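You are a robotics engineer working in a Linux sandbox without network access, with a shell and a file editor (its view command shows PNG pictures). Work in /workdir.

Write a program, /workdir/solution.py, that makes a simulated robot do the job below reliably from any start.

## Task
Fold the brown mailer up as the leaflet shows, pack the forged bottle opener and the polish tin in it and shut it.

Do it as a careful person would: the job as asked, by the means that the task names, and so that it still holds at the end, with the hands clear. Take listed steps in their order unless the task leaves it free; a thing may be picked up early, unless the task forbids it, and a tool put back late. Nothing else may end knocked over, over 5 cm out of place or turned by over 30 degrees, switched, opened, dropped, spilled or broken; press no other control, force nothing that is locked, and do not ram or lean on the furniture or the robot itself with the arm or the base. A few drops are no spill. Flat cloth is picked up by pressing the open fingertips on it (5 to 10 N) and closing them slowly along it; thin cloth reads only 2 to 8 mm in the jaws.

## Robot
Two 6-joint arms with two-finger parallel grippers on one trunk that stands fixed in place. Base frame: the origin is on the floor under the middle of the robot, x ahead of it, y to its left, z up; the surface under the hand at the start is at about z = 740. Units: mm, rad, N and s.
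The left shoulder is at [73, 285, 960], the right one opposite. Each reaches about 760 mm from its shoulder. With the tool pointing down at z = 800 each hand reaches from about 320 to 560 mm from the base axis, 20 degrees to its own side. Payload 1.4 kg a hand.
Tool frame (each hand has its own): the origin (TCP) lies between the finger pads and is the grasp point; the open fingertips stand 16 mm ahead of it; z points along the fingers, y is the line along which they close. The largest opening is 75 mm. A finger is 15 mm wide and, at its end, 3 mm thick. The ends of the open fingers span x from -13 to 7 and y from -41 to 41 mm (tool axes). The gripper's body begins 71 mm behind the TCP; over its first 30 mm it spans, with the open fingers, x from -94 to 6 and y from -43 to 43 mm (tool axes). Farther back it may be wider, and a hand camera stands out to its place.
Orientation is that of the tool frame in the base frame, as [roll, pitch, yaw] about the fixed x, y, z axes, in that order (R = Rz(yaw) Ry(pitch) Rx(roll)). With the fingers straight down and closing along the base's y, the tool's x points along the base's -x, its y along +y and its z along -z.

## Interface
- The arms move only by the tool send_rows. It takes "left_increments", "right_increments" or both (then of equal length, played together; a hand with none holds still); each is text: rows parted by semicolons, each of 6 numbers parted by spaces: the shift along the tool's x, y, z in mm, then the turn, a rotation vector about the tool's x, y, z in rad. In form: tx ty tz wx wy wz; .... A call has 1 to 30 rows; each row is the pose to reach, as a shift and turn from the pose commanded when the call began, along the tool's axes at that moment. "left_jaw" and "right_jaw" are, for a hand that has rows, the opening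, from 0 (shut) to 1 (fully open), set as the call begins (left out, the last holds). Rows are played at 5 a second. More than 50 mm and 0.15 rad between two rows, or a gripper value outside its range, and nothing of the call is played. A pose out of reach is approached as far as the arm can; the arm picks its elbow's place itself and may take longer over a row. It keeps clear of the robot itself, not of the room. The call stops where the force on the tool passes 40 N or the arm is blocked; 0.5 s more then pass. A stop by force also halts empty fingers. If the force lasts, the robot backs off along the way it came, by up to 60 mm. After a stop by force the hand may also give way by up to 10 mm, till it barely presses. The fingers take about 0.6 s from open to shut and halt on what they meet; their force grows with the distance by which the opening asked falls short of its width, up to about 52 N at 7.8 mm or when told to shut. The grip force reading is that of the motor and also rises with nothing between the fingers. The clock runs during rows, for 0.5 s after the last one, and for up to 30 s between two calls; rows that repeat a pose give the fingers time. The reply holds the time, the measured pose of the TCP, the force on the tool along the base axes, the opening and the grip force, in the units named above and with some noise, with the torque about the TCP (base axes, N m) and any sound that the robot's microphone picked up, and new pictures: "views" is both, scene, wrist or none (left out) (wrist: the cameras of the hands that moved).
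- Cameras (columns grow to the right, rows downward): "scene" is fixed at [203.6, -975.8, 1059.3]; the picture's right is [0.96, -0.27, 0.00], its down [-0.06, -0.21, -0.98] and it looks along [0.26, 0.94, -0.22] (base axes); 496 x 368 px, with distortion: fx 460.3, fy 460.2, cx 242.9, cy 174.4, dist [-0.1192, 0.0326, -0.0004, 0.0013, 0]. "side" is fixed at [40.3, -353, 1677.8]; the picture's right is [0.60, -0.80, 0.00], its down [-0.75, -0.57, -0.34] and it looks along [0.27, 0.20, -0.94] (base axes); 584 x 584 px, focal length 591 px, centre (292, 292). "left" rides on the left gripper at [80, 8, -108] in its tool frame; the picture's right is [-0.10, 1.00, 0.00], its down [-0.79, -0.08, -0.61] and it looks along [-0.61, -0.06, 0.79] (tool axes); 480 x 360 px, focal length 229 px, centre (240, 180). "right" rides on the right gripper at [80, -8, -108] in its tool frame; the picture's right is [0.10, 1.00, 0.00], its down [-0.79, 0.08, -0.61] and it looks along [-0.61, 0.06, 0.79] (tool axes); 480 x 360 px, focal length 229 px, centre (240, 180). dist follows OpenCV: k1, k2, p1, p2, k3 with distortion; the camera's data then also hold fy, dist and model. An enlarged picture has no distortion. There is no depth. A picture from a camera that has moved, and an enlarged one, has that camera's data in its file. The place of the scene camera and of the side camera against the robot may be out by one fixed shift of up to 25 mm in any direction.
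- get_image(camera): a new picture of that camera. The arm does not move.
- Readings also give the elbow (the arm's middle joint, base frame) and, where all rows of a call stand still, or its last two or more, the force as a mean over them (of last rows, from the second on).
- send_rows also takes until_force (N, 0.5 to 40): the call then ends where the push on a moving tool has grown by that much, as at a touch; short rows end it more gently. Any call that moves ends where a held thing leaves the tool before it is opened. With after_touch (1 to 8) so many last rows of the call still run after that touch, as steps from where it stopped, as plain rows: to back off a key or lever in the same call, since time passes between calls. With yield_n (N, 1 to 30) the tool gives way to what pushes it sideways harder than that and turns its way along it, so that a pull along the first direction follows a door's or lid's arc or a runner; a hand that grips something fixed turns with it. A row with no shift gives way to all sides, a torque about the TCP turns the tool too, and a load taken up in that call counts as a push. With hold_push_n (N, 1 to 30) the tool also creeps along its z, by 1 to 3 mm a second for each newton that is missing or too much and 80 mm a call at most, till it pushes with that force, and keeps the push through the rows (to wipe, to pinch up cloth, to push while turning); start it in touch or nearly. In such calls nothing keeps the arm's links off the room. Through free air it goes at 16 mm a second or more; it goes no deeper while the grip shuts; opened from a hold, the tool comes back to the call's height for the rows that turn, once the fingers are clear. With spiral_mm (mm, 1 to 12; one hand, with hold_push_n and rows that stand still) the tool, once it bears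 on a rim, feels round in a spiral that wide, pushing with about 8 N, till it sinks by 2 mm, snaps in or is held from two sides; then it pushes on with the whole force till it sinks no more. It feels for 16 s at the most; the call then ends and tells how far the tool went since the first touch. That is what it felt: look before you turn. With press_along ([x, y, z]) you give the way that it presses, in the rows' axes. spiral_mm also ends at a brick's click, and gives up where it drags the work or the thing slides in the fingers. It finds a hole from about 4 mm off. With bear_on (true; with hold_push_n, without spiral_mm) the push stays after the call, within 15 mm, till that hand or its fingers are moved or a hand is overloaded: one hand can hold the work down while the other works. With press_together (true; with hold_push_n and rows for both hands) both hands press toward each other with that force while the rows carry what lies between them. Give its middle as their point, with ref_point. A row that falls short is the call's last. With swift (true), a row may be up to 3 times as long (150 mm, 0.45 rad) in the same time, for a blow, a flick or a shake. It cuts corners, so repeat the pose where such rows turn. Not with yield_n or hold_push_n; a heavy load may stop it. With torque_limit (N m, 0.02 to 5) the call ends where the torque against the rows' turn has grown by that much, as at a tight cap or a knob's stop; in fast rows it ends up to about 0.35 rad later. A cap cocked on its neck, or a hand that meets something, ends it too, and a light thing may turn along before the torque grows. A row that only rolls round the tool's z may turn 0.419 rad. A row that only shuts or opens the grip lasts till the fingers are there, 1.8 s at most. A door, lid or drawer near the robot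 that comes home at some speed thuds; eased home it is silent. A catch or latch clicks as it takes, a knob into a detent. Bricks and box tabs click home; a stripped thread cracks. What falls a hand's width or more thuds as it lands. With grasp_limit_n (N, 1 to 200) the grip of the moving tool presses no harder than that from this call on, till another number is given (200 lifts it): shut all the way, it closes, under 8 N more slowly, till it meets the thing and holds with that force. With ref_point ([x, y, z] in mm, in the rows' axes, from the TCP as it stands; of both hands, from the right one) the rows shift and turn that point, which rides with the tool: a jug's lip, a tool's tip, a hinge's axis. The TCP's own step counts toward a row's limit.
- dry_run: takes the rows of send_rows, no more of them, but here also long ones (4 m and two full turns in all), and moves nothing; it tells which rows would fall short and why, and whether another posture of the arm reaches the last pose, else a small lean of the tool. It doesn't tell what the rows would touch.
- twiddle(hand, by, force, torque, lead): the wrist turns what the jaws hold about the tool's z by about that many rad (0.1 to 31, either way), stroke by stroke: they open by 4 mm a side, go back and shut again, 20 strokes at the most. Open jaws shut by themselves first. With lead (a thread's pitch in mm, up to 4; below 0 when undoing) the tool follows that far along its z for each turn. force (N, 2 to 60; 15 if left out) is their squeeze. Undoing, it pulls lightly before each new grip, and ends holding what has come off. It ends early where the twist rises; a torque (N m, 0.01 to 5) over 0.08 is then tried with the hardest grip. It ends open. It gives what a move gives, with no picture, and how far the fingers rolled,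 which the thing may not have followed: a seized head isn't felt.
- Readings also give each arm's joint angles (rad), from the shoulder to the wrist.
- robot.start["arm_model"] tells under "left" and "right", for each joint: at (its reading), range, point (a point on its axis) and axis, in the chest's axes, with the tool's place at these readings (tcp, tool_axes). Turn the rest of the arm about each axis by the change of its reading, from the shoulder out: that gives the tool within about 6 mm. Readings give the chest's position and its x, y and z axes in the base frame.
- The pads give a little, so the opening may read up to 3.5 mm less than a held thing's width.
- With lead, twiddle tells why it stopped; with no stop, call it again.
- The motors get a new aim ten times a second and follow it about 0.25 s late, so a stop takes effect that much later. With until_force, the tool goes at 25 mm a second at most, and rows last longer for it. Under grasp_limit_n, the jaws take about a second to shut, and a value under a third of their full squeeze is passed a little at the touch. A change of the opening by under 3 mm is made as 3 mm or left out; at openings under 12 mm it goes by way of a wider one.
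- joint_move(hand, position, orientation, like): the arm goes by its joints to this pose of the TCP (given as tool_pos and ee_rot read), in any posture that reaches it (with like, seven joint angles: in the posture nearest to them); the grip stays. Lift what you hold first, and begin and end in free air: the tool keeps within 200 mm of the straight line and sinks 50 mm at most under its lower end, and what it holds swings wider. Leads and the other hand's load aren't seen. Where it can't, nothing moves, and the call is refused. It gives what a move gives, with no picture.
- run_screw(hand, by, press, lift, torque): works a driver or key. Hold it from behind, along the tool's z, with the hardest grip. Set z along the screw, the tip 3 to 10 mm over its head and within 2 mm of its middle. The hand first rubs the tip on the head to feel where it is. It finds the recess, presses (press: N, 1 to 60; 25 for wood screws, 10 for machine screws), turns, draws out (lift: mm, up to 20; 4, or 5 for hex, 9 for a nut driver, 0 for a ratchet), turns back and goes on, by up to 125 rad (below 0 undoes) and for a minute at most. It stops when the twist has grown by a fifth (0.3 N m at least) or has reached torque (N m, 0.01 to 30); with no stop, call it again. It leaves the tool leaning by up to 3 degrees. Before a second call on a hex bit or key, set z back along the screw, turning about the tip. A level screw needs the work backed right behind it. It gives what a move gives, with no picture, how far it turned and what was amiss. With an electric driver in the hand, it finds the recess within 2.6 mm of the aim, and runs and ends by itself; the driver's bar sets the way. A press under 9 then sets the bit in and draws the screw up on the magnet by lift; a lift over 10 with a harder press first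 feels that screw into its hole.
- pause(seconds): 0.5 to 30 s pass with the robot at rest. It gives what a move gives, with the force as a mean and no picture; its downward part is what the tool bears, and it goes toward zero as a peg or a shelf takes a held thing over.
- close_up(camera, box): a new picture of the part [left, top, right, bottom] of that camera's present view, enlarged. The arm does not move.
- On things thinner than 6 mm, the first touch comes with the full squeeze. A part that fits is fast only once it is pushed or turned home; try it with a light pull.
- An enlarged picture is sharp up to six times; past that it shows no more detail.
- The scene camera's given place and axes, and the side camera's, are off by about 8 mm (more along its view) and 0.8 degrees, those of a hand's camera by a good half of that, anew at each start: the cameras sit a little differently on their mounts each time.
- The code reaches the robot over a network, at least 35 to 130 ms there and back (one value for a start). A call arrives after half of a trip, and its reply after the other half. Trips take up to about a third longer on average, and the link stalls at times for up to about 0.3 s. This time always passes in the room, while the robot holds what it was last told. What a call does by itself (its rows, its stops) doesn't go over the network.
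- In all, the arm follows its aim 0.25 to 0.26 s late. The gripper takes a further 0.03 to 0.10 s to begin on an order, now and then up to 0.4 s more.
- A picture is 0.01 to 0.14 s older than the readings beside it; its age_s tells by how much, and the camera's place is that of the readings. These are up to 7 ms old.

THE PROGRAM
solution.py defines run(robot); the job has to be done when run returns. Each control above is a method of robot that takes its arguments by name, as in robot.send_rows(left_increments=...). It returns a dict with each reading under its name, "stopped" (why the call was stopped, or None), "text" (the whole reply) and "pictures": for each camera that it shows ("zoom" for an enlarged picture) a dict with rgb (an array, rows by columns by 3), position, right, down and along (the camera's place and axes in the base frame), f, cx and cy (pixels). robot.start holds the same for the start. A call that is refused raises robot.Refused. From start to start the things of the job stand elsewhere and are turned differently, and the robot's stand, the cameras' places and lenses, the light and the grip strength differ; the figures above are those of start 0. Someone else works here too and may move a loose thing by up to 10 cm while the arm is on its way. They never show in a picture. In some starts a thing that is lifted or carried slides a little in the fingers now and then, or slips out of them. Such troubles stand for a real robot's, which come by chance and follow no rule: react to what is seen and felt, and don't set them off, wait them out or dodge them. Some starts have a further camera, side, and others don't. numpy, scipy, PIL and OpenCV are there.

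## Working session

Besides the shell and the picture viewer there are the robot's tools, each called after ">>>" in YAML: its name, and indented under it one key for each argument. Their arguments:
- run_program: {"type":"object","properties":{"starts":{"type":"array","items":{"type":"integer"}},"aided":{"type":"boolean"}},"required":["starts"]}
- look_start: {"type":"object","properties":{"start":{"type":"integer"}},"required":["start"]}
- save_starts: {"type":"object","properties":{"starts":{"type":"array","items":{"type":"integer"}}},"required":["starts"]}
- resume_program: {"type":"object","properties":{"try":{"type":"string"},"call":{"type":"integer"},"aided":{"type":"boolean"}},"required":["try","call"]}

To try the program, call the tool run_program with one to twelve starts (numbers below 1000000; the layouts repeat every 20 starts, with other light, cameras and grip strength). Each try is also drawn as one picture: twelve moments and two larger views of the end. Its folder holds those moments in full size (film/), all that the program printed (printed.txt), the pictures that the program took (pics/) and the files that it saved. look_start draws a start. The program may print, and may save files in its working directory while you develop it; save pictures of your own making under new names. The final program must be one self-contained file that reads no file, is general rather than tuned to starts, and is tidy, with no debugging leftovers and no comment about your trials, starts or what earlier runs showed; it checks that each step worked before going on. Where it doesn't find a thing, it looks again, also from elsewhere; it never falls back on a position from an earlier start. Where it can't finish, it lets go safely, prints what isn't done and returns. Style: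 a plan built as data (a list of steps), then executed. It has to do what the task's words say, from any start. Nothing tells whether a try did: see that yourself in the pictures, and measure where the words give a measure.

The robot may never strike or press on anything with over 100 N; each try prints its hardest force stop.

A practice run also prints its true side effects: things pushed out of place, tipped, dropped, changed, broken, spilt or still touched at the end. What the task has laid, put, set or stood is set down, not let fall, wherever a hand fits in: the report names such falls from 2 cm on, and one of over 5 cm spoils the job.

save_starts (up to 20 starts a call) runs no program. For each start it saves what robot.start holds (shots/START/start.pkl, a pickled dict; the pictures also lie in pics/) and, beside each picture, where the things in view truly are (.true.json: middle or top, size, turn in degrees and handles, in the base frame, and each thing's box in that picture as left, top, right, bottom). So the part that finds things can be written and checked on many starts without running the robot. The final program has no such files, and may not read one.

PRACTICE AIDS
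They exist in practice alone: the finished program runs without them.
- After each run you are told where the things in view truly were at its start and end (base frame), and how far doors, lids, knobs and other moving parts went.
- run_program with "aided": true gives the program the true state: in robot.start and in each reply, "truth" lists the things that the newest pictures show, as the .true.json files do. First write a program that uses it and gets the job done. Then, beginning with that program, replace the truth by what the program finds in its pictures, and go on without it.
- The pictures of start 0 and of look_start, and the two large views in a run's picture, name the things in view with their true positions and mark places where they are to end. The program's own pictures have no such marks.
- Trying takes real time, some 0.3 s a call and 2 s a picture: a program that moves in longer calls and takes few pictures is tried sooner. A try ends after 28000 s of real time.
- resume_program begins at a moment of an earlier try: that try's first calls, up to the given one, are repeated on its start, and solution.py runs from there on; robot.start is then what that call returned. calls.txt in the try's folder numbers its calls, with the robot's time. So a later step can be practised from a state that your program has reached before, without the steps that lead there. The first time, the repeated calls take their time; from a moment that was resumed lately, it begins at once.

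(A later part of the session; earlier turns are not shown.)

```bash
cd /workdir && cat src/a_geo.py src/b_blank.py src/d_rig.py src/e_goals.py
```

```text
import re
from collections import Counter, namedtuple

import cv2
import numpy as np
from scipy.optimize import least_squares
from scipy.spatial.transform import Rotation

TABLE_Z = 740.0
TIP = 16.0
HANDS = ('left', 'right')
SIDE = {'left': 1, 'right': -1}
OTHER = {'left': 'right', 'right': 'left'}


class Failed(Exception):
    """A step that could not be done."""


# ---------------------------------------------------------------- poses

def rod(axis, angle):
    """Rotation matrix about a unit axis."""
    x, y, z = axis
    k = np.array([[0, -z, y], [z, 0, -x], [-y, x, 0]], float)
    return np.eye(3) + np.sin(angle) * k + (1 - np.cos(angle)) * k @ k


def rotv(v):
    angle = np.linalg.norm(v)
    return rod(np.asarray(v) / angle, angle) if angle > 1e-12 else np.eye(3)


def logr(R):
    v = np.array([R[2, 1] - R[1, 2], R[0, 2] - R[2, 0], R[1, 0] - R[0, 1]]) / 2
    s, c = np.linalg.norm(v), (np.trace(R) - 1) / 2
    if c < -0.99:
        return Rotation.from_matrix(R).as_rotvec()
    return v * (np.arctan2(s, c) / s) if s > 1e-12 else v


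def rx(deg):
    return rod((1, 0, 0), np.radians(deg))


def ry(deg):
    return rod((0, 1, 0), np.radians(deg))


def rz(deg):
    return rod((0, 0, 1), np.radians(deg))


def pose(R=np.eye(3), p=(0, 0, 0)):
    T = np.eye(4)
    T[:3, :3], T[:3, 3] = R, p
    return T


def shift(x=0.0, y=0.0, z=0.0):
    return pose(p=(x, y, z))


def inv(T):
    return pose(T[:3, :3].T, -T[:3, :3].T @ T[:3, 3])


def apply(T, points):
    return np.asarray(points, float) @ T[:3, :3].T + T[:3, 3]


def nudge(x):
    """Small motion: three shifts in mm, three turns in mm at a lever of 200 mm."""
    return pose(rotv(np.asarray(x[3:]) / 200), x[:3])


def twist(T):
    """Inverse of nudge."""
    return np.r_[T[:3, 3], 200 * logr(T[:3, :3])]


def between(A, B, s):
    return pose(A[:3, :3] @ rotv(s * logr(A[:3, :3].T @ B[:3, :3])), A[:3, 3] * (1 - s) + B[:3, 3] * s)


def on_table(x, y, yaw):
    return pose(rz(yaw), (x, y, TABLE_Z))


def place_of(T):
    """Inverse of on_table."""
    return np.array([T[0, 3], T[1, 3], np.degrees(np.arctan2(T[1, 0], T[0, 0]))])


def wrap(deg, period=360):
    return (deg + period / 2) % period - period / 2


def sind(deg):
    return np.sin(np.radians(deg))


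def cosd(deg):
    return np.cos(np.radians(deg))


def unit(v):
    return np.asarray(v, float) / (np.linalg.norm(v) + 1e-9)


DOWN = np.diag([-1.0, 1.0, -1.0])
UP = np.array([0, 0, 1.0])
NO_PUSH = np.zeros(3)


# ---------------------------------------------------------------- arm kinematics

JOINT_POINTS = np.array([[60, 0, 0], [80, 0, 0], [80, 0, 264], [325, 0, 324], [399, 0, 324], [399, 0, 324]], float)
JOINT_ZERO = np.array([0, 0, np.pi / 2, 0, np.pi / 2, 0])
JOINT_LOW = np.array([-2.583, -1.536, 0.035, -1.536, 0.035, -2.059])
JOINT_HIGH = np.array([3.019, 2.059, 3.054, 1.536, 3.107, 2.059])
JOINT_AXES = {h: np.array([[0, 0, -s], [0, 1, 0], [0, 1, 0], [0, 1, 0], [0, 0, s], [-s, 0, 0]], float)
              for h, s in SIDE.items()}
TOOL_ZERO = pose(ry(90), (565.3, 0, 280))
LINK_MASSES = [(1, (80, 0, 132), 1.3), (2, (200, 0, 310), 1.0), (3, (375, 0, 340), 0.45),
               (4, (410, 0, 324), 0.4), (5, (470, 0, 310), 0.75)]


def chain(hand, q):
    """Link frames, joint axes and joint points of an arm."""
    R, p = np.eye(3), np.array([0, 300.0 * SIDE[hand], 960])
    frames, axes, points = [], [], []
    for axis, point, angle in zip(JOINT_AXES[hand], JOINT_POINTS, q - JOINT_ZERO):
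        axes.append(R @ axis)
        points.append(R @ point + p)
        R = R @ rod(axis, angle)
        p = points[-1] - R @ point
        frames.append(pose(R, p))
    return frames, np.array(axes), np.array(points)


def fk(hand, q):
    return chain(hand, q)[0][-1] @ TOOL_ZERO


def ik(hand, T, q=(0.3, 0.7, 1.3, 1.0, 1.57, 0.0), limited=True):
    """Joint angles near q for a tool pose, and how far they fall short of it."""
    q = np.array(q, float)
    for _ in range(40):
        frames, axes, points = chain(hand, q)
        M = frames[-1] @ TOOL_ZERO
        e = np.r_[T[:3, 3] - M[:3, 3], 200 * logr(T[:3, :3] @ M[:3, :3].T)]
        if np.abs(e).max() < 0.02:
            break
        J = np.vstack([np.cross(axes, M[:3, 3] - points).T, 200 * axes.T])
        step = np.linalg.solve(J.T @ J + 25 * np.eye(6), J.T @ e)
        q = q + step * min(1, 0.5 / np.abs(step).max())
        if limited:
            q = np.clip(q, JOINT_LOW, JOINT_HIGH)
    return q, np.linalg.norm(e)


def joint_room(q):
    return np.minimum(q - JOINT_LOW, JOINT_HIGH - q).min()


def gravity_torques(hand, q):
    frames, axes, points = chain(hand, q)
    torque = np.zeros(6)
    for j, centre, mass in LINK_MASSES:
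        arm = apply(frames[j], centre) - points[:j + 1]
        torque[:j + 1] += 0.00981 * mass * (arm[:, 0] * axes[:j + 1, 1] - arm[:, 1] * axes[:j + 1, 0])
    return torque


# ---------------------------------------------------------------- the mailer
# Its frame lies on the table under the middle of the floor panel: u to the right, v toward the lid, w up.

CARD = 3.0
FLOOR_U, FLOOR_V, WALL_H = 98.2, 56.4, 53.0
EAR_U, RIM_U, INNER_U, SIDE_END = 94.8, 151.2, 158.0, 208.5
LID_V, TUCK_V, TUCK_END, WING_U = 109.4, 219.0, 265.2, 87.0
SLOTS = [(u * 91.6, v * 29.5) for u in (-1, 1) for v in (-1, 1)]


def mirrored(half):
    return half + [(-u, v) for u, v in reversed(half)]


def build_panels():
    """name: (parent, point on the hinge, hinge axis, outline when flat)."""
    ear = [(EAR_U, 59.6), (143.7, 59.8), (147.3, 63.5), (147.3, 90.3), (122, 105), (EAR_U, 106.8)]
    wing = [(WING_U, 111.5), (94.3, 113.4), (99, 116), (107, 122.3), (116, 133.2), (124.7, 147.8),
            (130.6, 157.6), (130.6, 196), (WING_U, 212)]
    inner = [(INNER_U, -53), (SIDE_END, -50.4), (SIDE_END, -41), (211, -39), (211, -21), (SIDE_END, -19)]
    inner += [(u, -v) for u, v in reversed(inner)]
    front = [(0, -98.2), (4, -99), (7.5, -101), (10, -104.3), (11.5, -109), (EAR_U, -109), (EAR_U, -FLOOR_V)]
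    tuck = [(82, TUCK_V), (82, 244), (80.3, 251.4), (76, 258.3), (68.7, 263.2), (60.4, TUCK_END)]
    panels = {
        'floor': (None, (0, 0), (1, 0), mirrored([(FLOOR_U, -FLOOR_V), (FLOOR_U, FLOOR_V)])),
        'front': ('floor', (0, -FLOOR_V), (-1, 0), mirrored(front)[:-1]),
        'back': ('floor', (0, FLOOR_V), (1, 0), mirrored([(EAR_U, FLOOR_V), (EAR_U, LID_V)])),
        'lid': ('back', (0, LID_V), (1, 0), mirrored([(WING_U, LID_V), (WING_U, TUCK_V)])),
        'tuck': ('lid', (0, TUCK_V), (1, 0), mirrored(tuck))}
    for hand in HANDS:
        s = -SIDE[hand]
        for name, parent, u0, outline in (
                ('front ear', 'front', EAR_U, [(u, -v) for u, v in ear]),
                ('back ear', 'back', EAR_U, ear),
                ('wing', 'lid', WING_U, wing),
                ('outer', 'floor', FLOOR_U, [(FLOOR_U, -57.7), (RIM_U, -57.7), (RIM_U, 57.7), (FLOOR_U, 57.7)]),
                ('rim', hand + ' outer', RIM_U, [(RIM_U, -53.3), (INNER_U, -53), (INNER_U, 53), (RIM_U, 53.3)]),
                ('inner', hand + ' rim', INNER_U, inner)):
            panels[hand + ' ' + name] = (parent, (s * u0, 0), (0, -s), [(s * u, v) for u, v in outline])
    return panels


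PANELS = build_panels()


def panel_frames(angles):
    """For each panel, the motion from its flat place to where these fold angles put it."""
    frames = {}
    for name, (parent, point, axis, _) in PANELS.items():
        R, p = rod((*axis, 0), np.radians(angles.get(name, 0.0))), np.array([*point, CARD / 2])
        frames[name] = (frames[parent] if parent else np.eye(4)) @ pose(R, p - R @ p)
    return frames


def inside(outline, u, v):
    """Which of the points lie within the outline."""
    hit = np.zeros(np.shape(u), bool)
    for (u0, v0), (u1, v1) in zip(outline, outline[1:] + outline[:1]):
        if v0 != v1:
            hit ^= ((v0 > v) != (v1 > v)) & (u < u0 + (v - v0) * (u1 - u0) / (v1 - v0))
    return hit


def on_blank(u, v):
    return np.any([inside(panel[3], u, v) for panel in PANELS.values()], axis=0)


def edge_samples(outline, step):
    """Points along an outline, with their outward normals."""
    corners = np.array(outline, float)
    ends = np.roll(corners, -1, axis=0)
    turn = np.sign(np.sum(corners[:, 0] * ends[:, 1] - corners[:, 1] * ends[:, 0]))
    points, normals = [], []
    for a, b in zip(corners, ends):
        length = np.linalg.norm(b - a)
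        if length > 4.5:
            t, n = (b - a) / length, max(1, int((length - 3) / step))
            points += [a + t * (1.5 + (i + 0.5) / n * (length - 3)) for i in range(n)]
            normals += [turn * np.array([t[1], -t[0]])] * n
    return np.array(points), np.array(normals)


def slot_outline(u, v):
    return [(u - 2.4, v - 11.6), (u + 2.4, v - 11.6), (u + 2.4, v + 11.6), (u - 2.4, v + 11.6)]


def flat_edges():
    """Where the flat blank borders on the table."""
    points, normals = (np.vstack(a) for a in zip(*(edge_samples(p[3], 4) for p in PANELS.values())))
    free = ~on_blank(*(points + 2 * normals).T) & ~on_blank(*(points + 6 * normals).T)
    points, normals = [points[free]], [normals[free]]
    for slot in SLOTS:
        p, n = edge_samples(slot_outline(*slot), 4)
        points.append(p)
        normals.append(-n)
    return (np.pad(np.vstack(a), ((0, 0), (0, 1))) for a in (points, normals))


FLAT_POINTS, FLAT_NORMALS = flat_edges()


# ---------------------------------------------------------------- the robot

class Arm:
    """One arm: what it reads, what it was told, and how the true arm differs from its readings."""

    SAG = np.array([0, 0.03, 0.13, 0.4, 0.6, 0.6])
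    STIFFNESS = np.array([240, 280, 240, 20, 15, 13.0])
    # Expected sizes: camera mount (6), joint offsets in degrees (6), further sag in degrees per N m (6), foot (6).
    SPREAD = np.array([5, 5, 5, 1.5, 1.5, 1.5, 1, 1, 1, 4, 2, 2, 0.01, 0.03, 0.05, 0.12, 0.3, 0.5, 12, 12, 8, 3, 3, 0.1])

    def __init__(self, hand):
        self.hand = hand
        self.errors, self.calibrated = np.zeros(24), False
        self.q = self.read = self.told = self.aim = self.width = self.force = None
        self.load, self.rests, self.trim = NO_PUSH, 0, 0.0

    def let_be(self):
        """After a stop, the command is about what the arm reads."""
        self.told, self.aim, self.load, self.rests = self.read, self.q, NO_PUSH, 0

    def hang_free(self):
        """In free air the arm is where it was told but for friction, which keeps the record of its command true."""
        self.rests, self.trim = min(self.rests + 1, 12), 0.0
        self.told = between(self.told, self.read, 1 / self.rests)
        self.aim = ik(self.hand, self.told, self.q)[0]

    def update(self, reply):
        h = self.hand
        self.read = pose(Rotation.from_euler('xyz', reply[h + '_ee_rot']).as_matrix(), reply[h + '_tool_pos'])
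        self.q = np.delete(reply[h + '_joint angles'], 2)
        self.width = reply[h + '_width']
        self.force = np.array(reply.get(h + '_mean force', reply[h + '_contact_force']))

    def bend(self, torques, errors):
        return np.radians(errors[6:12] + (self.SAG + errors[12:18]) * torques)

    def foot(self, errors):
        at = shift(60, 300 * SIDE[self.hand], 920)
        return at @ nudge(errors[18:]) @ inv(at)

    def tool(self, q=None, errors=None, torques=None):
        """True pose of the tool at these readings."""
        q = self.q if q is None else q
        errors = self.errors if errors is None else errors
        torques = gravity_torques(self.hand, q) if torques is None else torques
        return self.foot(errors) @ fk(self.hand, q + self.bend(torques, errors))

    def camera(self, q=None, errors=None, torques=None):
        errors = self.errors if errors is None else errors
        return self.tool(q, errors, torques) @ camera_mount(self.hand) @ nudge(errors[:6])

    def joints_for(self, T, near=None):
        """The readings at which the tool truly is at T, or None."""
        near = self.q if near is None else near
        true, short = ik(self.hand, inv(self.foot(self.errors)) @ T, near, limited=False)
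        q = true - self.bend(gravity_torques(self.hand, true), self.errors)
        return q if short < 0.3 and joint_room(q) > 0.015 else None

    def levers(self, q):
        """Joint torques in N m for each newton at the fingertips."""
        frames, axes, points = chain(self.hand, q)
        return np.cross(axes, apply(frames[-1] @ TOOL_ZERO, (0, 0, TIP)) - points) / 1000

    def straining(self, q, load):
        """The command under which the soft arm stays at q while its fingertips push with this force."""
        return q + (1 / self.STIFFNESS + np.radians(self.SAG)) * (self.levers(q) @ load)

    def strain(self):
        return self.STIFFNESS * (ik(self.hand, self.told, self.q)[0] - self.q)

    def push(self):
        """The force with which the fingertips push, from how far the joints trail their command."""
        weights = np.array([0.2, 0.2, 0.2, 1, 1, 1])
        return np.linalg.lstsq(self.levers(self.q) * weights[:, None], self.strain() * weights, rcond=None)[0]

    def fingertip(self):
        torques = gravity_torques(self.hand, self.q) - self.levers(self.q) @ self.push()
        return apply(self.tool(torques=torques), (0, 0, TIP))

    def lag(self):
        """How far the fingertips are from their goal."""
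        return apply(self.tool(self.aim), (0, 0, TIP)) - self.fingertip()


class Rig:
    """Moves the two arms by true poses and takes pictures."""

    def __init__(self, robot):
        self.robot = robot
        self.arms = {hand: Arm(hand) for hand in HANDS}
        self.clicks = 0
        self.take(robot.start)
        for arm in self.arms.values():
            arm.let_be()

    def take(self, reply):
        self.reply = reply
        self.clicks += reply['text'].count('click')
        for arm in self.arms.values():
            arm.update(reply)
        return reply

    def views(self):
        """The hand cameras' pictures of the last reply."""
        pictures = self.reply.get('pictures') or {}
        return [View(self.arms[h], pictures[h]) for h in HANDS if h in pictures]

    def wait(self, seconds):
        self.take(self.robot.pause(seconds=seconds))

    def still_jaws(self, *hands):
        """Waits till these hands' fingers have come to rest."""
        for _ in range(6):
            before = [self.arms[hand].width for hand in hands]
            self.wait(0.5)
            if np.allclose(before, [self.arms[hand].width for hand in hands], atol=0.6):
                return

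    def line(self, hand, goals, step=25.0, turn=6.0):
        """Rows that take the tool on straight lines through these goals: true poses, or poses with a push."""
        arm = self.arms[hand]
        q, load = arm.aim, arm.load
        rows, last = [], arm.tool(q)
        for goal in goals:
            T, push = goal if isinstance(goal, tuple) else (goal, NO_PUSH)
            T = shift(z=arm.trim) @ T
            move = inv(last) @ T
            change = np.linalg.norm(push - load)
            far, angle = np.linalg.norm(move[:3, 3]), np.degrees(np.linalg.norm(logr(move[:3, :3])))
            n = max(1, int(0.99 + max(far / step, angle / turn, change / 5, (angle + change) / 8, (far + 5 * change) / 46)))
            for s in np.arange(1, n + 1) / n:
                q = arm.joints_for(between(last, T, s), q)
                if q is None:
                    raise Failed(f'the {hand} hand does not reach {T[:3, 3].round()}')
                rows.append((q, load + (push - load) * s))
            last, load = T, push
        return rows

    def swing(self, hand, goals):
        """Rows that take the arm through these postures."""
        rows, last = [], self.arms[hand].aim
        for q in goals:
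            fine = [fk(hand, last + (q - last) * s) for s in np.linspace(0, 1, 9)]
            moves = [inv(a) @ b for a, b in zip(fine, fine[1:])]
            n = int(8 * max(max(np.linalg.norm(m[:3, 3]) / 36, np.linalg.norm(logr(m[:3, :3])) / 0.12) for m in moves)) + 1
            rows += [(last + (q - last) * (i + 1) / n, np.zeros(3)) for i in range(n)]
            last = q
        return rows

    def play(self, rows, jaws=None, rest=1, look=False, **options):
        """Plays rows for one hand or both."""
        n = max(map(len, rows.values())) + rest
        rows = {h: r + r[-1:] * (n - len(r)) for h, r in rows.items()}
        slips = 0
        while n > 0:
            call, loaded = dict(options), {h: (a.aim, a.load) for h, a in self.arms.items() if a.load.any()}
            for hand in rows:
                arm, part = self.arms[hand], rows[hand][:30]
                poses = [fk(hand, arm.straining(*row)) for row in part]
                call[hand + '_increments'] = '; '.join(
                    '%.3f %.3f %.3f %.5f %.5f %.5f' % (*T[:3, 3], *logr(T[:3, :3])) for T in inv(arm.told) @ poses)
                if jaws and hand in jaws:
                    call[hand + '_jaw'] = min(1.0, jaws[hand] / 75)
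                arm.told, (arm.aim, arm.load) = poses[-1], part[-1]
            if look and n <= 30:
                call['views'] = 'wrist'
            reply = self.take(self.robot.send_rows(**call))
            trouble = reply['stopped'] or re.search('.*out of reach.*', reply['text'])
            if not trouble:
                rows, n = {h: r[30:] for h, r in rows.items()}, n - 30
                continue
            for hand, arm in self.arms.items():
                if hand in rows or reply['stopped']:
                    arm.let_be()
            slips += 1
            if 'left the tool' not in str(trouble) or slips > 2:
                raise Failed(reply['stopped'] or trouble[0])
            # Card that springs off the fingers ends the call and unloads both arms: load them again and go on.
            done = int(re.search(r'row (\d+)', trouble)[1]) - 1
            rows = {h: r[done:] for h, r in {**{h: [row] * n for h, row in loaded.items()}, **rows}.items()}
            rows = {h: [(r[0][0], r[0][1] * s) for s in (0.25, 0.5, 0.75)] + r for h, r in rows.items()}
            n += 3 - done

    def move(self, goals, jaws=None, step=25.0, turn=6.0, **options):
        self.play({h: self.line(h, g, step, turn) for h, g in goals.items()}, jaws, **options)

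    def fly(self, goals, jaws=None, **options):
        """Moves by the joints, through free air."""
        postures = {h: self.arms[h].joints_for(T) for h, T in goals.items()}
        for hand, q in postures.items():
            if q is None:
                raise Failed(f'the {hand} hand does not reach {goals[hand][:3, 3].round()}')
        self.play({h: self.swing(h, [q]) for h, q in postures.items()}, jaws, **options)
        for hand in goals:
            self.arms[hand].hang_free()

    def bear(self, goals, *newtons, **options):
        """Presses down at these poses, harder and harder. Till the next flight, goals shift by the height felt."""
        for force in newtons:
            self.move({h: [(T, -force * UP)] for h, T in goals.items()}, step=6, rest=2, **options)
            self.feel(*goals)

    def feel(self, *hands):
        for hand in hands:
            self.arms[hand].trim -= self.arms[hand].lag()[2]


class Calibration:
    """Finds each arm's errors from its camera's views of the flat blank."""

    def __init__(self, arms):
        self.arms = arms
        self.places = []
        self.sightings = []

    def add(self, view, camera, weight):
        self.sightings.append((view.hand, view.q, gravity_torques(view.hand, view.q), len(self.places) - 1,
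                               inv(camera), weight))

    def misfits(self, hand, errors, places):
        arm, blanks = self.arms[hand], [inv(on_table(*p)) for p in places]
        return [weight @ twist(seen @ blanks[k] @ arm.camera(q, errors, torques))
                for h, q, torques, k, seen, weight in self.sightings if h == hand]

    def solve(self):
        """Gauss-Newton steps on both arms' errors and the blank's places; views that fit badly count less."""
        for _ in range(4):
            x = np.r_[self.arms['left'].errors, self.arms['right'].errors, np.ravel(self.places)]
            spread = np.r_[Arm.SPREAD, Arm.SPREAD, np.full(len(x) - 48, 1e3)]
            A, b = [np.diag(1 / spread)], [np.r_[-x[:48] / spread[:48], np.zeros(len(x) - 48)]]
            for i, hand in enumerate(HANDS):
                def misfit(y):
                    return np.ravel(self.misfits(hand, y[24 * i:24 * i + 24], y[48:].reshape(-1, 3)))
                r = misfit(x)
                J = np.zeros((len(r), len(x)))
                for k in [*range(24 * i, 24 * i + 24), *range(48, len(x))]:
                    J[:, k] = (misfit(x + 0.01 * np.eye(len(x))[k]) - r) / 0.01
                size = np.linalg.norm(r.reshape(-1, 6), axis=1)
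                trust = np.repeat(1 / np.sqrt(1 + (size / max(6, 2 * np.median(np.r_[size, 0]))) ** 2), 6)
                A.append(J * trust[:, None])
                b.append(-r * trust)
            x += np.linalg.lstsq(np.vstack(A), np.concatenate(b), rcond=None)[0]
            self.arms['left'].errors, self.arms['right'].errors = x[:24], x[24:48]
            self.places = list(x[48:].reshape(-1, 3))


# ---------------------------------------------------------------- goals for the fingers
# A goal is a tool pose and the force with which the fingertips push there, both in the mailer's frame.
# Goals are written for work on the left side and are mirrored for the right.

MIRROR_U, MIRROR_Y = np.diag([-1.0, 1, 1, 1]), np.diag([1.0, -1, 1, 1])


def pointing(along, camera):
    """Tool axes with the fingers along one direction and the camera toward another."""
    z = unit(along)
    x = unit(camera - z * (z @ camera))
    return np.array([x, np.cross(z, x), z]).T


def lean(du, dv, camera):
    """The wrist leans by du degrees toward +u and dv toward +v; the camera stands at that bearing from +u."""
    return pointing((-np.tan(np.radians(du)), -np.tan(np.radians(dv)), -1), np.array([cosd(camera), sind(camera), 0]))


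def slant(tilt, toward, camera):
    """The wrist leans by tilt degrees toward one bearing; the camera stands at another."""
    return pointing(-rz(toward) @ (sind(tilt), 0, cosd(tilt)), np.array([cosd(camera), sind(camera), 0]))


def at(R, place, push=NO_PUSH, aside=0.0):
    """The middle between the fingertips, or a point that far aside of it along the jaws, at this place."""
    return pose(R, np.asarray(place, float) - R @ (0, aside, TIP)), np.asarray(push, float)


def tip(R, place, push=NO_PUSH, width=0.0, aside=0.0):
    """Like at, but the height is that of the fingers' lowest corner."""
    low = 6.7 * abs(R[2, 0]) + (width / 2 + 2.4) * abs(R[2, 1]) + aside * R[2, 1]
    return at(R, np.asarray(place, float) + low * UP, push, aside)


def moved(goal, by):
    return shift(*by) @ goal[0], NO_PUSH


def backed(goal, distance):
    return goal[0] @ shift(z=-distance), NO_PUSH


def outward(deg):
    """Direction of a left side flap that has been raised by this angle."""
    return np.array([-cosd(deg), 0, sind(deg)])


def side_flap(outer, rim, inner, r, v=0.0, off=0.0):
    """A point r along the left inner wall and off its middle plane, toward the face that lay on the table."""
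    total = outer + rim + inner
    return ((-FLOOR_U, v, CARD / 2) + WALL_H * outward(outer) + (INNER_U - RIM_U) * outward(outer + rim)
            + r * outward(total) + off * outward(total - 90))


class Hold:
    """Shut fingers that press the card onto the table."""

    def __init__(self, R, u, v, newtons=20, w=CARD):
        self.R, self.u, self.v, self.w, self.newtons = R, u, v, w, newtons

    def over(self, height):
        return tip(self.R, (self.u, self.v, self.w + height))

    def clear(self):
        return moved(backed(self.over(15), 70), (0, 0, 25))

    def on(self, against=NO_PUSH, newtons=None):
        return self.over(0)[0], -np.asarray(against) * (1, 1, 0) - (newtons or self.newtons) * UP
```

```bash
cd /workdir && cat src/g_job.py src/h_xplan.py dev/h.py
```

```text
# ---------------------------------------------------------------- the work

VIEWPOINTS = [at(lean(-35, -5, 205), (-228, -55, 205)), at(lean(-20, -25, 235), (-165, -110, 230)),
              at(lean(-25, 0, 190), (-250, 0, 225))]


class Job:
    """What is known of the mailer, and the moves that all steps share."""

    def __init__(self, robot):
        self.rig = Rig(robot)
        self.arms = self.rig.arms
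        self.calibration = Calibration(self.arms)
        self.box = self.home = self.tray = self.front = self.carrying = None
        self.angles = dict.fromkeys(HINGES, 0.0)
        self.locked, self.done, self.things = set(), set(), {}
        self.tries, self.attempt, self.at = Counter(), 0, 0

    def frame(self, side, box=None):
        box = self.box if box is None else box
        return box if side == 'left' else box @ MIRROR_U

    def goal(self, side, goal, box=None):
        frame = self.frame(side, box)
        return frame @ goal[0] @ (np.eye(4) if side == 'left' else MIRROR_Y), frame[:3, :3] @ goal[1]

    def reaches(self, side, goal, hand=None):
        return self.arms[hand or side].joints_for(self.goal(side, goal)[0]) is not None

    def move(self, side, *work, hold=(), jaw=None, **options):
        """Straight moves of this side's hand and, with hold, of the other one."""
        goals = {h: [self.goal(side, g) for g in gs] for h, gs in ((side, work), (OTHER[side], hold)) if gs}
        self.rig.move(goals, None if jaw is None else {next(iter(goals)): jaw}, **options)

    def move_both(self, *goals, jaw=None, **options):
        self.rig.move({h: [self.goal(h, g) for g in goals] for h in HANDS},
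                      None if jaw is None else dict.fromkeys(HANDS, jaw), **options)

    def slide(self, side, place, goals, **options):
        """Moves through these goals while the mailer, held by this hand, slides to a new place."""
        boxes = [between(self.box, place, (i + 1) / len(goals)) for i in range(len(goals))]
        self.rig.move({side: [self.goal(side, goal, box) for goal, box in zip(goals, boxes)]}, **options)
        self.box = place

    def check_pinch(self, *hands):
        self.rig.still_jaws(*hands)
        for hand in hands:
            if not 0.9 < self.arms[hand].width < 6:
                raise Failed(f'the {hand} hand has missed the card')

    def fly(self, side, goal, jaw=0, hand=None):
        self.rig.fly({hand or side: self.goal(side, goal)[0]}, {hand or side: jaw}, rest=0, grasp_limit_n=200)

    def fly_both(self, goal, jaw=0):
        self.rig.fly({h: self.goal(h, goal)[0] for h in HANDS}, dict.fromkeys(HANDS, jaw), rest=0, grasp_limit_n=200)

    def stand_by(self, *hands, viewpoint=VIEWPOINTS[0], **options):
        x, y, _ = place_of(self.box)
        near = on_table(np.clip(x, 300, 420), np.clip(y, -80, 80), -90)
        self.rig.fly({h: self.goal(h, viewpoint, near)[0] for h in hands}, dict.fromkeys(hands, 75), **options)

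    def look(self, loose=()):
        """Finds the mailer's place and folds anew; the named hinges may have turned far."""
        views, best = [], None
        for viewpoint in VIEWPOINTS:
            self.stand_by(*HANDS, viewpoint=viewpoint, rest=2, look=True, grasp_limit_n=200)
            views = views[-2:] + self.rig.views()
            cameras = [self.arms[view.hand].camera(view.q) for view in views]
            for far in (False, True):
                seen = Sighting(views, cameras, self.box, self.angles, self.locked).fit(loose, far)
                best = seen if best is None or seen.share > best.share else best
                if best.share > 0.7:
                    break
            if best.share > 0.7:
                break
        if best.share < 0.5:
            raise Failed('the mailer is not to be seen')
        self.box, self.angles = best.box, best.angles
        for name, lies in self.things.items():
            for found in (T for view, camera in zip(views, cameras) for T in find_ware(name, view, camera)):
                if name not in self.done and 25 < np.linalg.norm(found[:2, 3] - lies[:2, 3]) < 130:
                    say('  moved', name, place_of(lies), place_of(found))
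                    self.things[name] = found
        return best

    def let_go(self):
        """Sets down what is carried, eases off, opens the jaws a little and draws both hands back and up."""
        def attempt(hand, goal, jaw=None, **options):
            try:
                self.rig.move({hand: [goal(self.arms[hand].tool())]}, jaw and {hand: jaw}, step=12, rest=3, **options)
            except (Failed, self.rig.robot.Refused):
                return False
            return True

        if self.carrying:
            attempt(self.carrying, lambda T: shift(z=TABLE_Z + 4 - apply(T, (0, 0, TIP))[2]) @ T, until_force=10)
            self.carrying = None
        for hand, arm in self.arms.items():
            arm.trim = 0.0
            attempt(hand, lambda T: T)
            attempt(hand, lambda T: T, min(75, arm.width + 10), grasp_limit_n=200)
        for hand in sorted(HANDS, key=lambda h: -self.arms[h].tool()[2, 3]):
            if self.arms[hand].tool()[2, 3] < TABLE_Z + 200:
                attempt(hand, lambda T: T @ shift(z=-35))
                attempt(hand, lambda T: shift(y=25 * SIDE[hand], z=50) @ T) or attempt(hand, lambda T: shift(y=50 * SIDE[hand]) @ T)

    def press(self, side, hold, hand=None):
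        """Bears down on a spot, with the other side's hand unless one is named."""
        hand = hand or OTHER[side]
        self.fly(side, hold.clear(), hand=hand)
        self.rig.move({hand: [self.goal(side, hold.over(8))]}, rest=0)
        self.rig.bear({hand: self.goal(side, hold.over(0))[0]}, 5, 12)
        self.rig.move({hand: [self.goal(side, hold.on())]})

    def unpress(self, side, hold):
        self.move(side, hold=[hold.on(newtons=3), hold.over(0), hold.over(15), hold.clear()], rest=0)

    def felt(self, side, hand=None):
        """Where the fingertips are and how they push, as for the left side."""
        arm, back = self.arms[hand or side], np.linalg.inv(self.frame(side))
        return apply(back, arm.fingertip()), back[:3, :3] @ arm.push()

    def lift_edge(self, side, hold, edge, toward, radius, push, R):
        """Raises a flat flap: one open finger presses on its edge and rubs it up. Gives the goal where it ends."""
        edge, toward, width = np.array([*edge, 0.0]), np.array([*toward, 0.0]), 30
        aside = -np.sign(R[:, 1] @ toward) * width / 2

        def finger(ahead, height, forward=0.0, down=0.0):
            return tip(R, edge + ahead * toward + height * UP, forward * toward - down * UP, width, aside)

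        def arc(deg, forward):
            return finger(radius * (1 - cosd(deg)), radius * sind(deg), forward)

        braced = [hold.on(0.4 * push * toward)]
        self.fly(side, finger(-6, 70), width)
        for _ in range(4):
            self.move(side, finger(-6, 20), rest=0)
            self.move(side, finger(-5, 5), finger(-5, 0, 0, 2), step=12, rest=2)
            self.move(side, finger(0.5, 0, 3, 1), finger(0.5, 0, 4, 5), finger(0.5, -1, push, 5),
                      hold=braced, step=3, rest=2)
            self.move(side, finger(0.5, 2, push), finger(1, 7, push), arc(16, push), arc(26, push),
                      hold=braced, step=6)
            if self.felt(side)[1] @ toward > push / 2:
                break
            self.move(side, finger(-10, 35), hold=[hold.on()], rest=0)
        else:
            raise Failed('the finger keeps slipping off the edge')
        self.move(side, arc(35, push), arc(48, 0.7 * push), finger(0.65 * radius, 0.62 * radius, 4),
                  hold=[hold.on()], step=6)
        self.move(side, arc(50, 0), finger(-8, 0.8 * radius), finger(-10, 80), step=12, rest=0)
        return finger(-10, 80)


# ---------------------------------------------------------------- the plan

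# A step is tried until it is done, each time after the steps that it needs. A look follows, for which the hinges
# name the folds that the step may have changed.
Step = namedtuple('Step', 'name action args done needs hinges tries', defaults=[(), None, 4])


def folded(*hinges, least):
    return lambda job: sum(job.angles[name] for name in hinges) >= least


def build_plan():
    plan = [Step('find the blank', calibrate, (), lambda job: len(job.calibration.places) > 0)]
    found = [Step(f'find the {name}', locate, (name,), lambda job, n=name: n in job.things, tries=8) for name in WARES]
    aside = [Step(f'put the {name} aside', park, (name,), lambda job, n=name: is_parked(job, n), [step], tries=6)
             for name, step in zip(WARES, found)]
    ready = [*found, *aside, Step('draw the mailer to its working place', bring_home, (), is_home, aside, (), 16)]

    def add(name, action, args, done, hinges, needs=()):
        plan.append(Step(name, action, args, done, [*ready, *needs], hinges))
        return plan[-1]

    add('learn the arms at the working place', calibrate, (), lambda job: len(job.calibration.places) > 1, None)
    for side in HANDS:
        flap = (side + ' rim', side + ' inner')
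        lift = add(f'lift the {side} side flap', lift_side_flap, (side,), folded(*flap, least=15), flap)
        add(f'crease the {side} rim', crease_rim, (side,),
            lambda job, f=flap: f[0] in job.done and folded(*f, least=27)(job), flap, [lift])
    for side in HANDS:
        ear = (side + ' back ear',)
        lift = add(f'lift the {side} back ear', lift_back_ear, (side,), folded(*ear, least=13), ear)
        add(f'fold the {side} back ear', crease_back_ear, (side,), folded(*ear, least=82), ear, [lift])
    add('raise the back wall', raise_back, (), folded('back', least=30), ('back',))
    add('raise the front wall', crease_front, (), folded('front', least=74), ('front', 'back'))
    for side in HANDS:
        ear = (side + ' front ear',)
        add(f'fold the {side} front ear', crease_front_ear, (side,), folded(*ear, least=82), ear)
    for side, action in zip(HANDS, (roll_first_side, roll_second_side)):
        wall = ('back', side + ' outer', side + ' rim', side + ' inner')
        rolled = add(f'roll the {side} wall in', action, (), folded(wall[1], least=80), wall)
        add(f'press the {side} wall home', seat, (side,),
            lambda job, s=side: s + ' wall' in job.done and s + ' outer' in job.locked, wall, [rolled])
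    for name in WARES:
        add(f'pack the {name}', pack, (name,), lambda job, n=name: n in job.done, ())
    for side in HANDS:
        wing = side + ' wing'
        add(f'fold the {side} wing', crease_wing, (side,), folded(wing, least=85), (wing, 'lid', 'tuck'))
    add('tuck the lid in', shut, (), folded('lid', least=81), ('lid', 'tuck'))
    return plan


def carry_out(job, step):
    while not step.done(job):
        need = next((need for need in step.needs if not need.done(job)), None)
        if need:
            carry_out(job, need)
            continue
        job.attempt = job.tries[step.name]
        job.tries[step.name] += 1
        if job.attempt >= step.tries:
            raise Failed(f'could not {step.name}')
        job.begin(step)
        try:
            step.action(job, *step.args)
        except (Failed, job.rig.robot.Refused) as trouble:
            job.trouble(step, trouble)
            job.let_go()
        if step.hinges is not None:
            job.look(step.hinges)
        job.end(step)
    del job.tries[step.name]


def execute(job, plan):
    for step in plan[job.at:]:
        carry_out(job, step)
        job.at += 1
import pickle, os, time
np.set_printoptions(suppress=True,precision=1,linewidth=170)
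def say(*a):
    with open('say.txt','a') as f: print(*a,file=f)
class Spy:
    def __init__(s,robot): s._r=robot; s.start=robot.start; s.Refused=robot.Refused; s.log=[('start',{},robot.start,'')]; s.n=0; s.tag=''; s.truth={}; s.looks=[]
    def __getattr__(s,name):
        f=getattr(s._r,name)
        def g(**k):
            s.n+=1
            r=f(**k); s.log.append((name,k,r,s.tag))
            if r.get('pictures'): s.truth.update(truths(r))
            if r.get('stopped') or 'out of reach' in r['text']: say('  !!',s.n,(r.get('stopped') or '')[:90],[x for x in r['text'].split('\n') if 'reach' in x])
            for x in r['text'].split('\n'):
                if 'heard' in x: say('  ~~',s.n,x)
            return r
        return g
    def save(s): pickle.dump(s.log,open('log.pkl','wb')); pickle.dump(s.looks,open('looks.pkl','wb'))
def plain(k):
    k=k.replace('brown mailer ','').replace('wall top','rim').replace(' wall','').replace('lid wing','wing').replace(' flap','')
    return {'brown mailer':'box','polish tin':'tin','forged bottle opener':'opener'}.get(k,k)
def truths(r):
    T={plain(t['name']):t for t in r.get('truth') or []}; m=T.get('box')
    def pitch(k):
        a=rz(-m['yaw'])@T[k]['axis']*(1 if 'left' in k else -1); return np.degrees(np.arctan2(a[2],a[1]))
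    if m and m['tilt']<2:
        for h in HANDS:
            if 'front' not in T and h+' front ear' in T: T['front']={'now':-pitch(h+' front ear')}
            if 'back' not in T and h+' back ear' in T: T['back']={'now':pitch(h+' back ear')}
        for h in HANDS:
            if 'lid' not in T and h+' wing' in T and 'back' in T: T['lid']={'now':wrap(pitch(h+' wing')-T['back']['now'])}
    return T
def truth_line(T):
    m=T.get('box')
    return (str([int(c) for c in m['centre']])+' %g %g | '%(m['yaw'],m['tilt']) if m else '')+', '.join('%s %.0f'%(k.replace('left ','L').replace('right ','R'),t['now']) for k,t in sorted(T.items()) if 'now' in t and abs(t['now'])>1.5)
PIV={'front':(0,-56.4),'back':(0,56.4),'left outer':(-98.2,0),'right outer':(98.2,0)}
def truth_place(T):
    m=T.get('box')
    if not m: return None
    P=[((0,0),m['centre'][:2])]+[(p,T[k]['pivot'][:2]) for k,p in PIV.items() if 'pivot' in T.get(k,'')]
    return least_squares(lambda x:np.r_[np.ravel([apply(on_table(*x),(*p,0))[:2]-q for p,q in P]),x[2]-m['yaw']],[*m['centre'][:2],m['yaw']]).x
def zoom(spy,cams,cam,pt,size):
    p=cams[cam]; d=np.array(pt,float)-p['position']; z=d@p['along']
    x=p['f']*(d@p['right'])/z+p['cx'];y=p['f']*(d@p['down'])/z+p['cy'];w=p['f']*size/z/2
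    H,W=p['rgb'].shape[:2]
    return spy.close_up(camera=cam,box=[int(max(0,x-w)),int(max(0,y-w*H/W)),int(min(W,x+w)),int(min(H,y+w*H/W))])
class Dev(Job):
    notes=False; side='left'; mock=False; label=''; off=None; stop=None; most=999; seen=None
    def note(s,tag,pt=(0,30,50),size=480,cam='scene'):
        if s.mock or not s.notes or (s.notes is not True and not any(n in s.label for n in s.notes)): return
        spy=s.rig.robot; spy.tag=s.label+' '+tag; r=zoom(spy,s.cams,cam,apply(s.box,pt),size)
        say('  ',tag,*['%s%s%s%.0f'%(h[0],s.felt('left',h)[0].round().astype(int),(-s.box[:3,:3].T@s.arms[h].force).round().astype(int),s.arms[h].width) for h in HANDS if s.felt('left',h)[0][2]<190],truth_line(truths(r)))
    def look(s,loose=()):
        if s.mock: return s.stand_by(*HANDS)
        spy=s.rig.robot; spy.tag=s.label+' look'; spy.truth={}; s.seen=None
        spy.looks.append((len(spy.log),s.box,dict(s.angles),set(s.locked),loose,{h:a.errors for h,a in s.arms.items()}))
        s.seen=Job.look(s,loose); return s.seen
    def begin(s,step):
        s.most-=1
        if s.most<0 or s.stop and s.stop in step.name: raise KeyboardInterrupt
        s.label=step.action.__name__+''.join(' '+str(x)[0] for x in step.args); s.rig.robot.tag=s.label; s.seen=None; s.t0=time.time()
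    def trouble(s,step,e):
        import traceback; say('  TROUBLE',s.label,s.rig.robot.n,str(e)[:110],[f'{f.name}:{f.lineno}' for f in traceback.extract_tb(e.__traceback__)][1:-2]); s.note('failed')
    def end(s,step):
        if s.mock: return
        spy=s.rig.robot; T=spy.truth; p=truth_place(T); out=[]
        if s.seen:
            if p is not None and s.off is None: s.off=s.box@inv(on_table(*p)); out+=['off',place_of(s.box)-p]
            out+=['%.2f'%s.seen.share,place_of(s.box).round()]
            if p is not None: out+=['err',place_of(s.box)-place_of(s.off@on_table(*p))]
            out+=['%s %.0f/%.0f'%(k.replace('left ','L').replace('right ','R'),s.angles[k],T[k]['now'] if k in T else np.nan) for k in HINGES if (k in (step.hinges or ()) and k not in s.locked) or (k in T and abs(T[k]['now']-s.angles[k])>6)]
        for k in step.args:
            if k in s.things and k in T: out+=[k,place_of(s.things[k]).round(),'true',T[k]['centre'],T[k]['yaw'],T[k]['tilt']]
        say('OK ' if step.done(s) else 'NOT',s.label,'#%d'%s.attempt,'n=%d'%spy.n,'t=%d'%s.rig.reply['t'],*out)
        d={k:v for k,v in vars(s).items() if k not in('rig','arms','calibration','mock','notes','seen','stop','most')}
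        os.makedirs('cp',exist_ok=True); pickle.dump((spy.n,{h:vars(a) for h,a in s.arms.items()},d,s.calibration.places,s.calibration.sightings),open('cp/%d.pkl'%spy.n,'wb'))
    def load(s,run,n):
        import glob
        n,arms,d,s.calibration.places,s.calibration.sightings=pickle.load(open(glob.glob('/workdir/runs/%s*/cp/%d.pkl'%(run,n))[-1],'rb')); spy=s.rig.robot
        vars(s).update(d); spy.n+=n
        for h,a in s.arms.items():
            for k in ('errors','told','aim','load','calibrated'): setattr(a,k,arms[h][k])
def begin(robot):
    spy=Spy(robot)
    if 'left_joint angles' not in spy.start: spy.start=spy.pause(seconds=.5)
    job=Dev(spy); job.mock=hasattr(type(robot),'is_mock')
    job.cams={k:{**v,'rgb':v['rgb'][...,0]*0} for k,v in (robot.start.get('pictures') or {}).items() if k in('scene','side')}
    if job.mock: robot.job=job
    return job
def run(robot):
    job=begin(robot); t0=time.time()
    try: main(job); say('DONE')
    except Failed as e: say('FAILED',e); job.let_go()
    except KeyboardInterrupt: say('STOPPED')
    finally: say('real %d s'%(time.time()-t0),truth_line(job.rig.robot.truth)); job.rig.robot.save()
```

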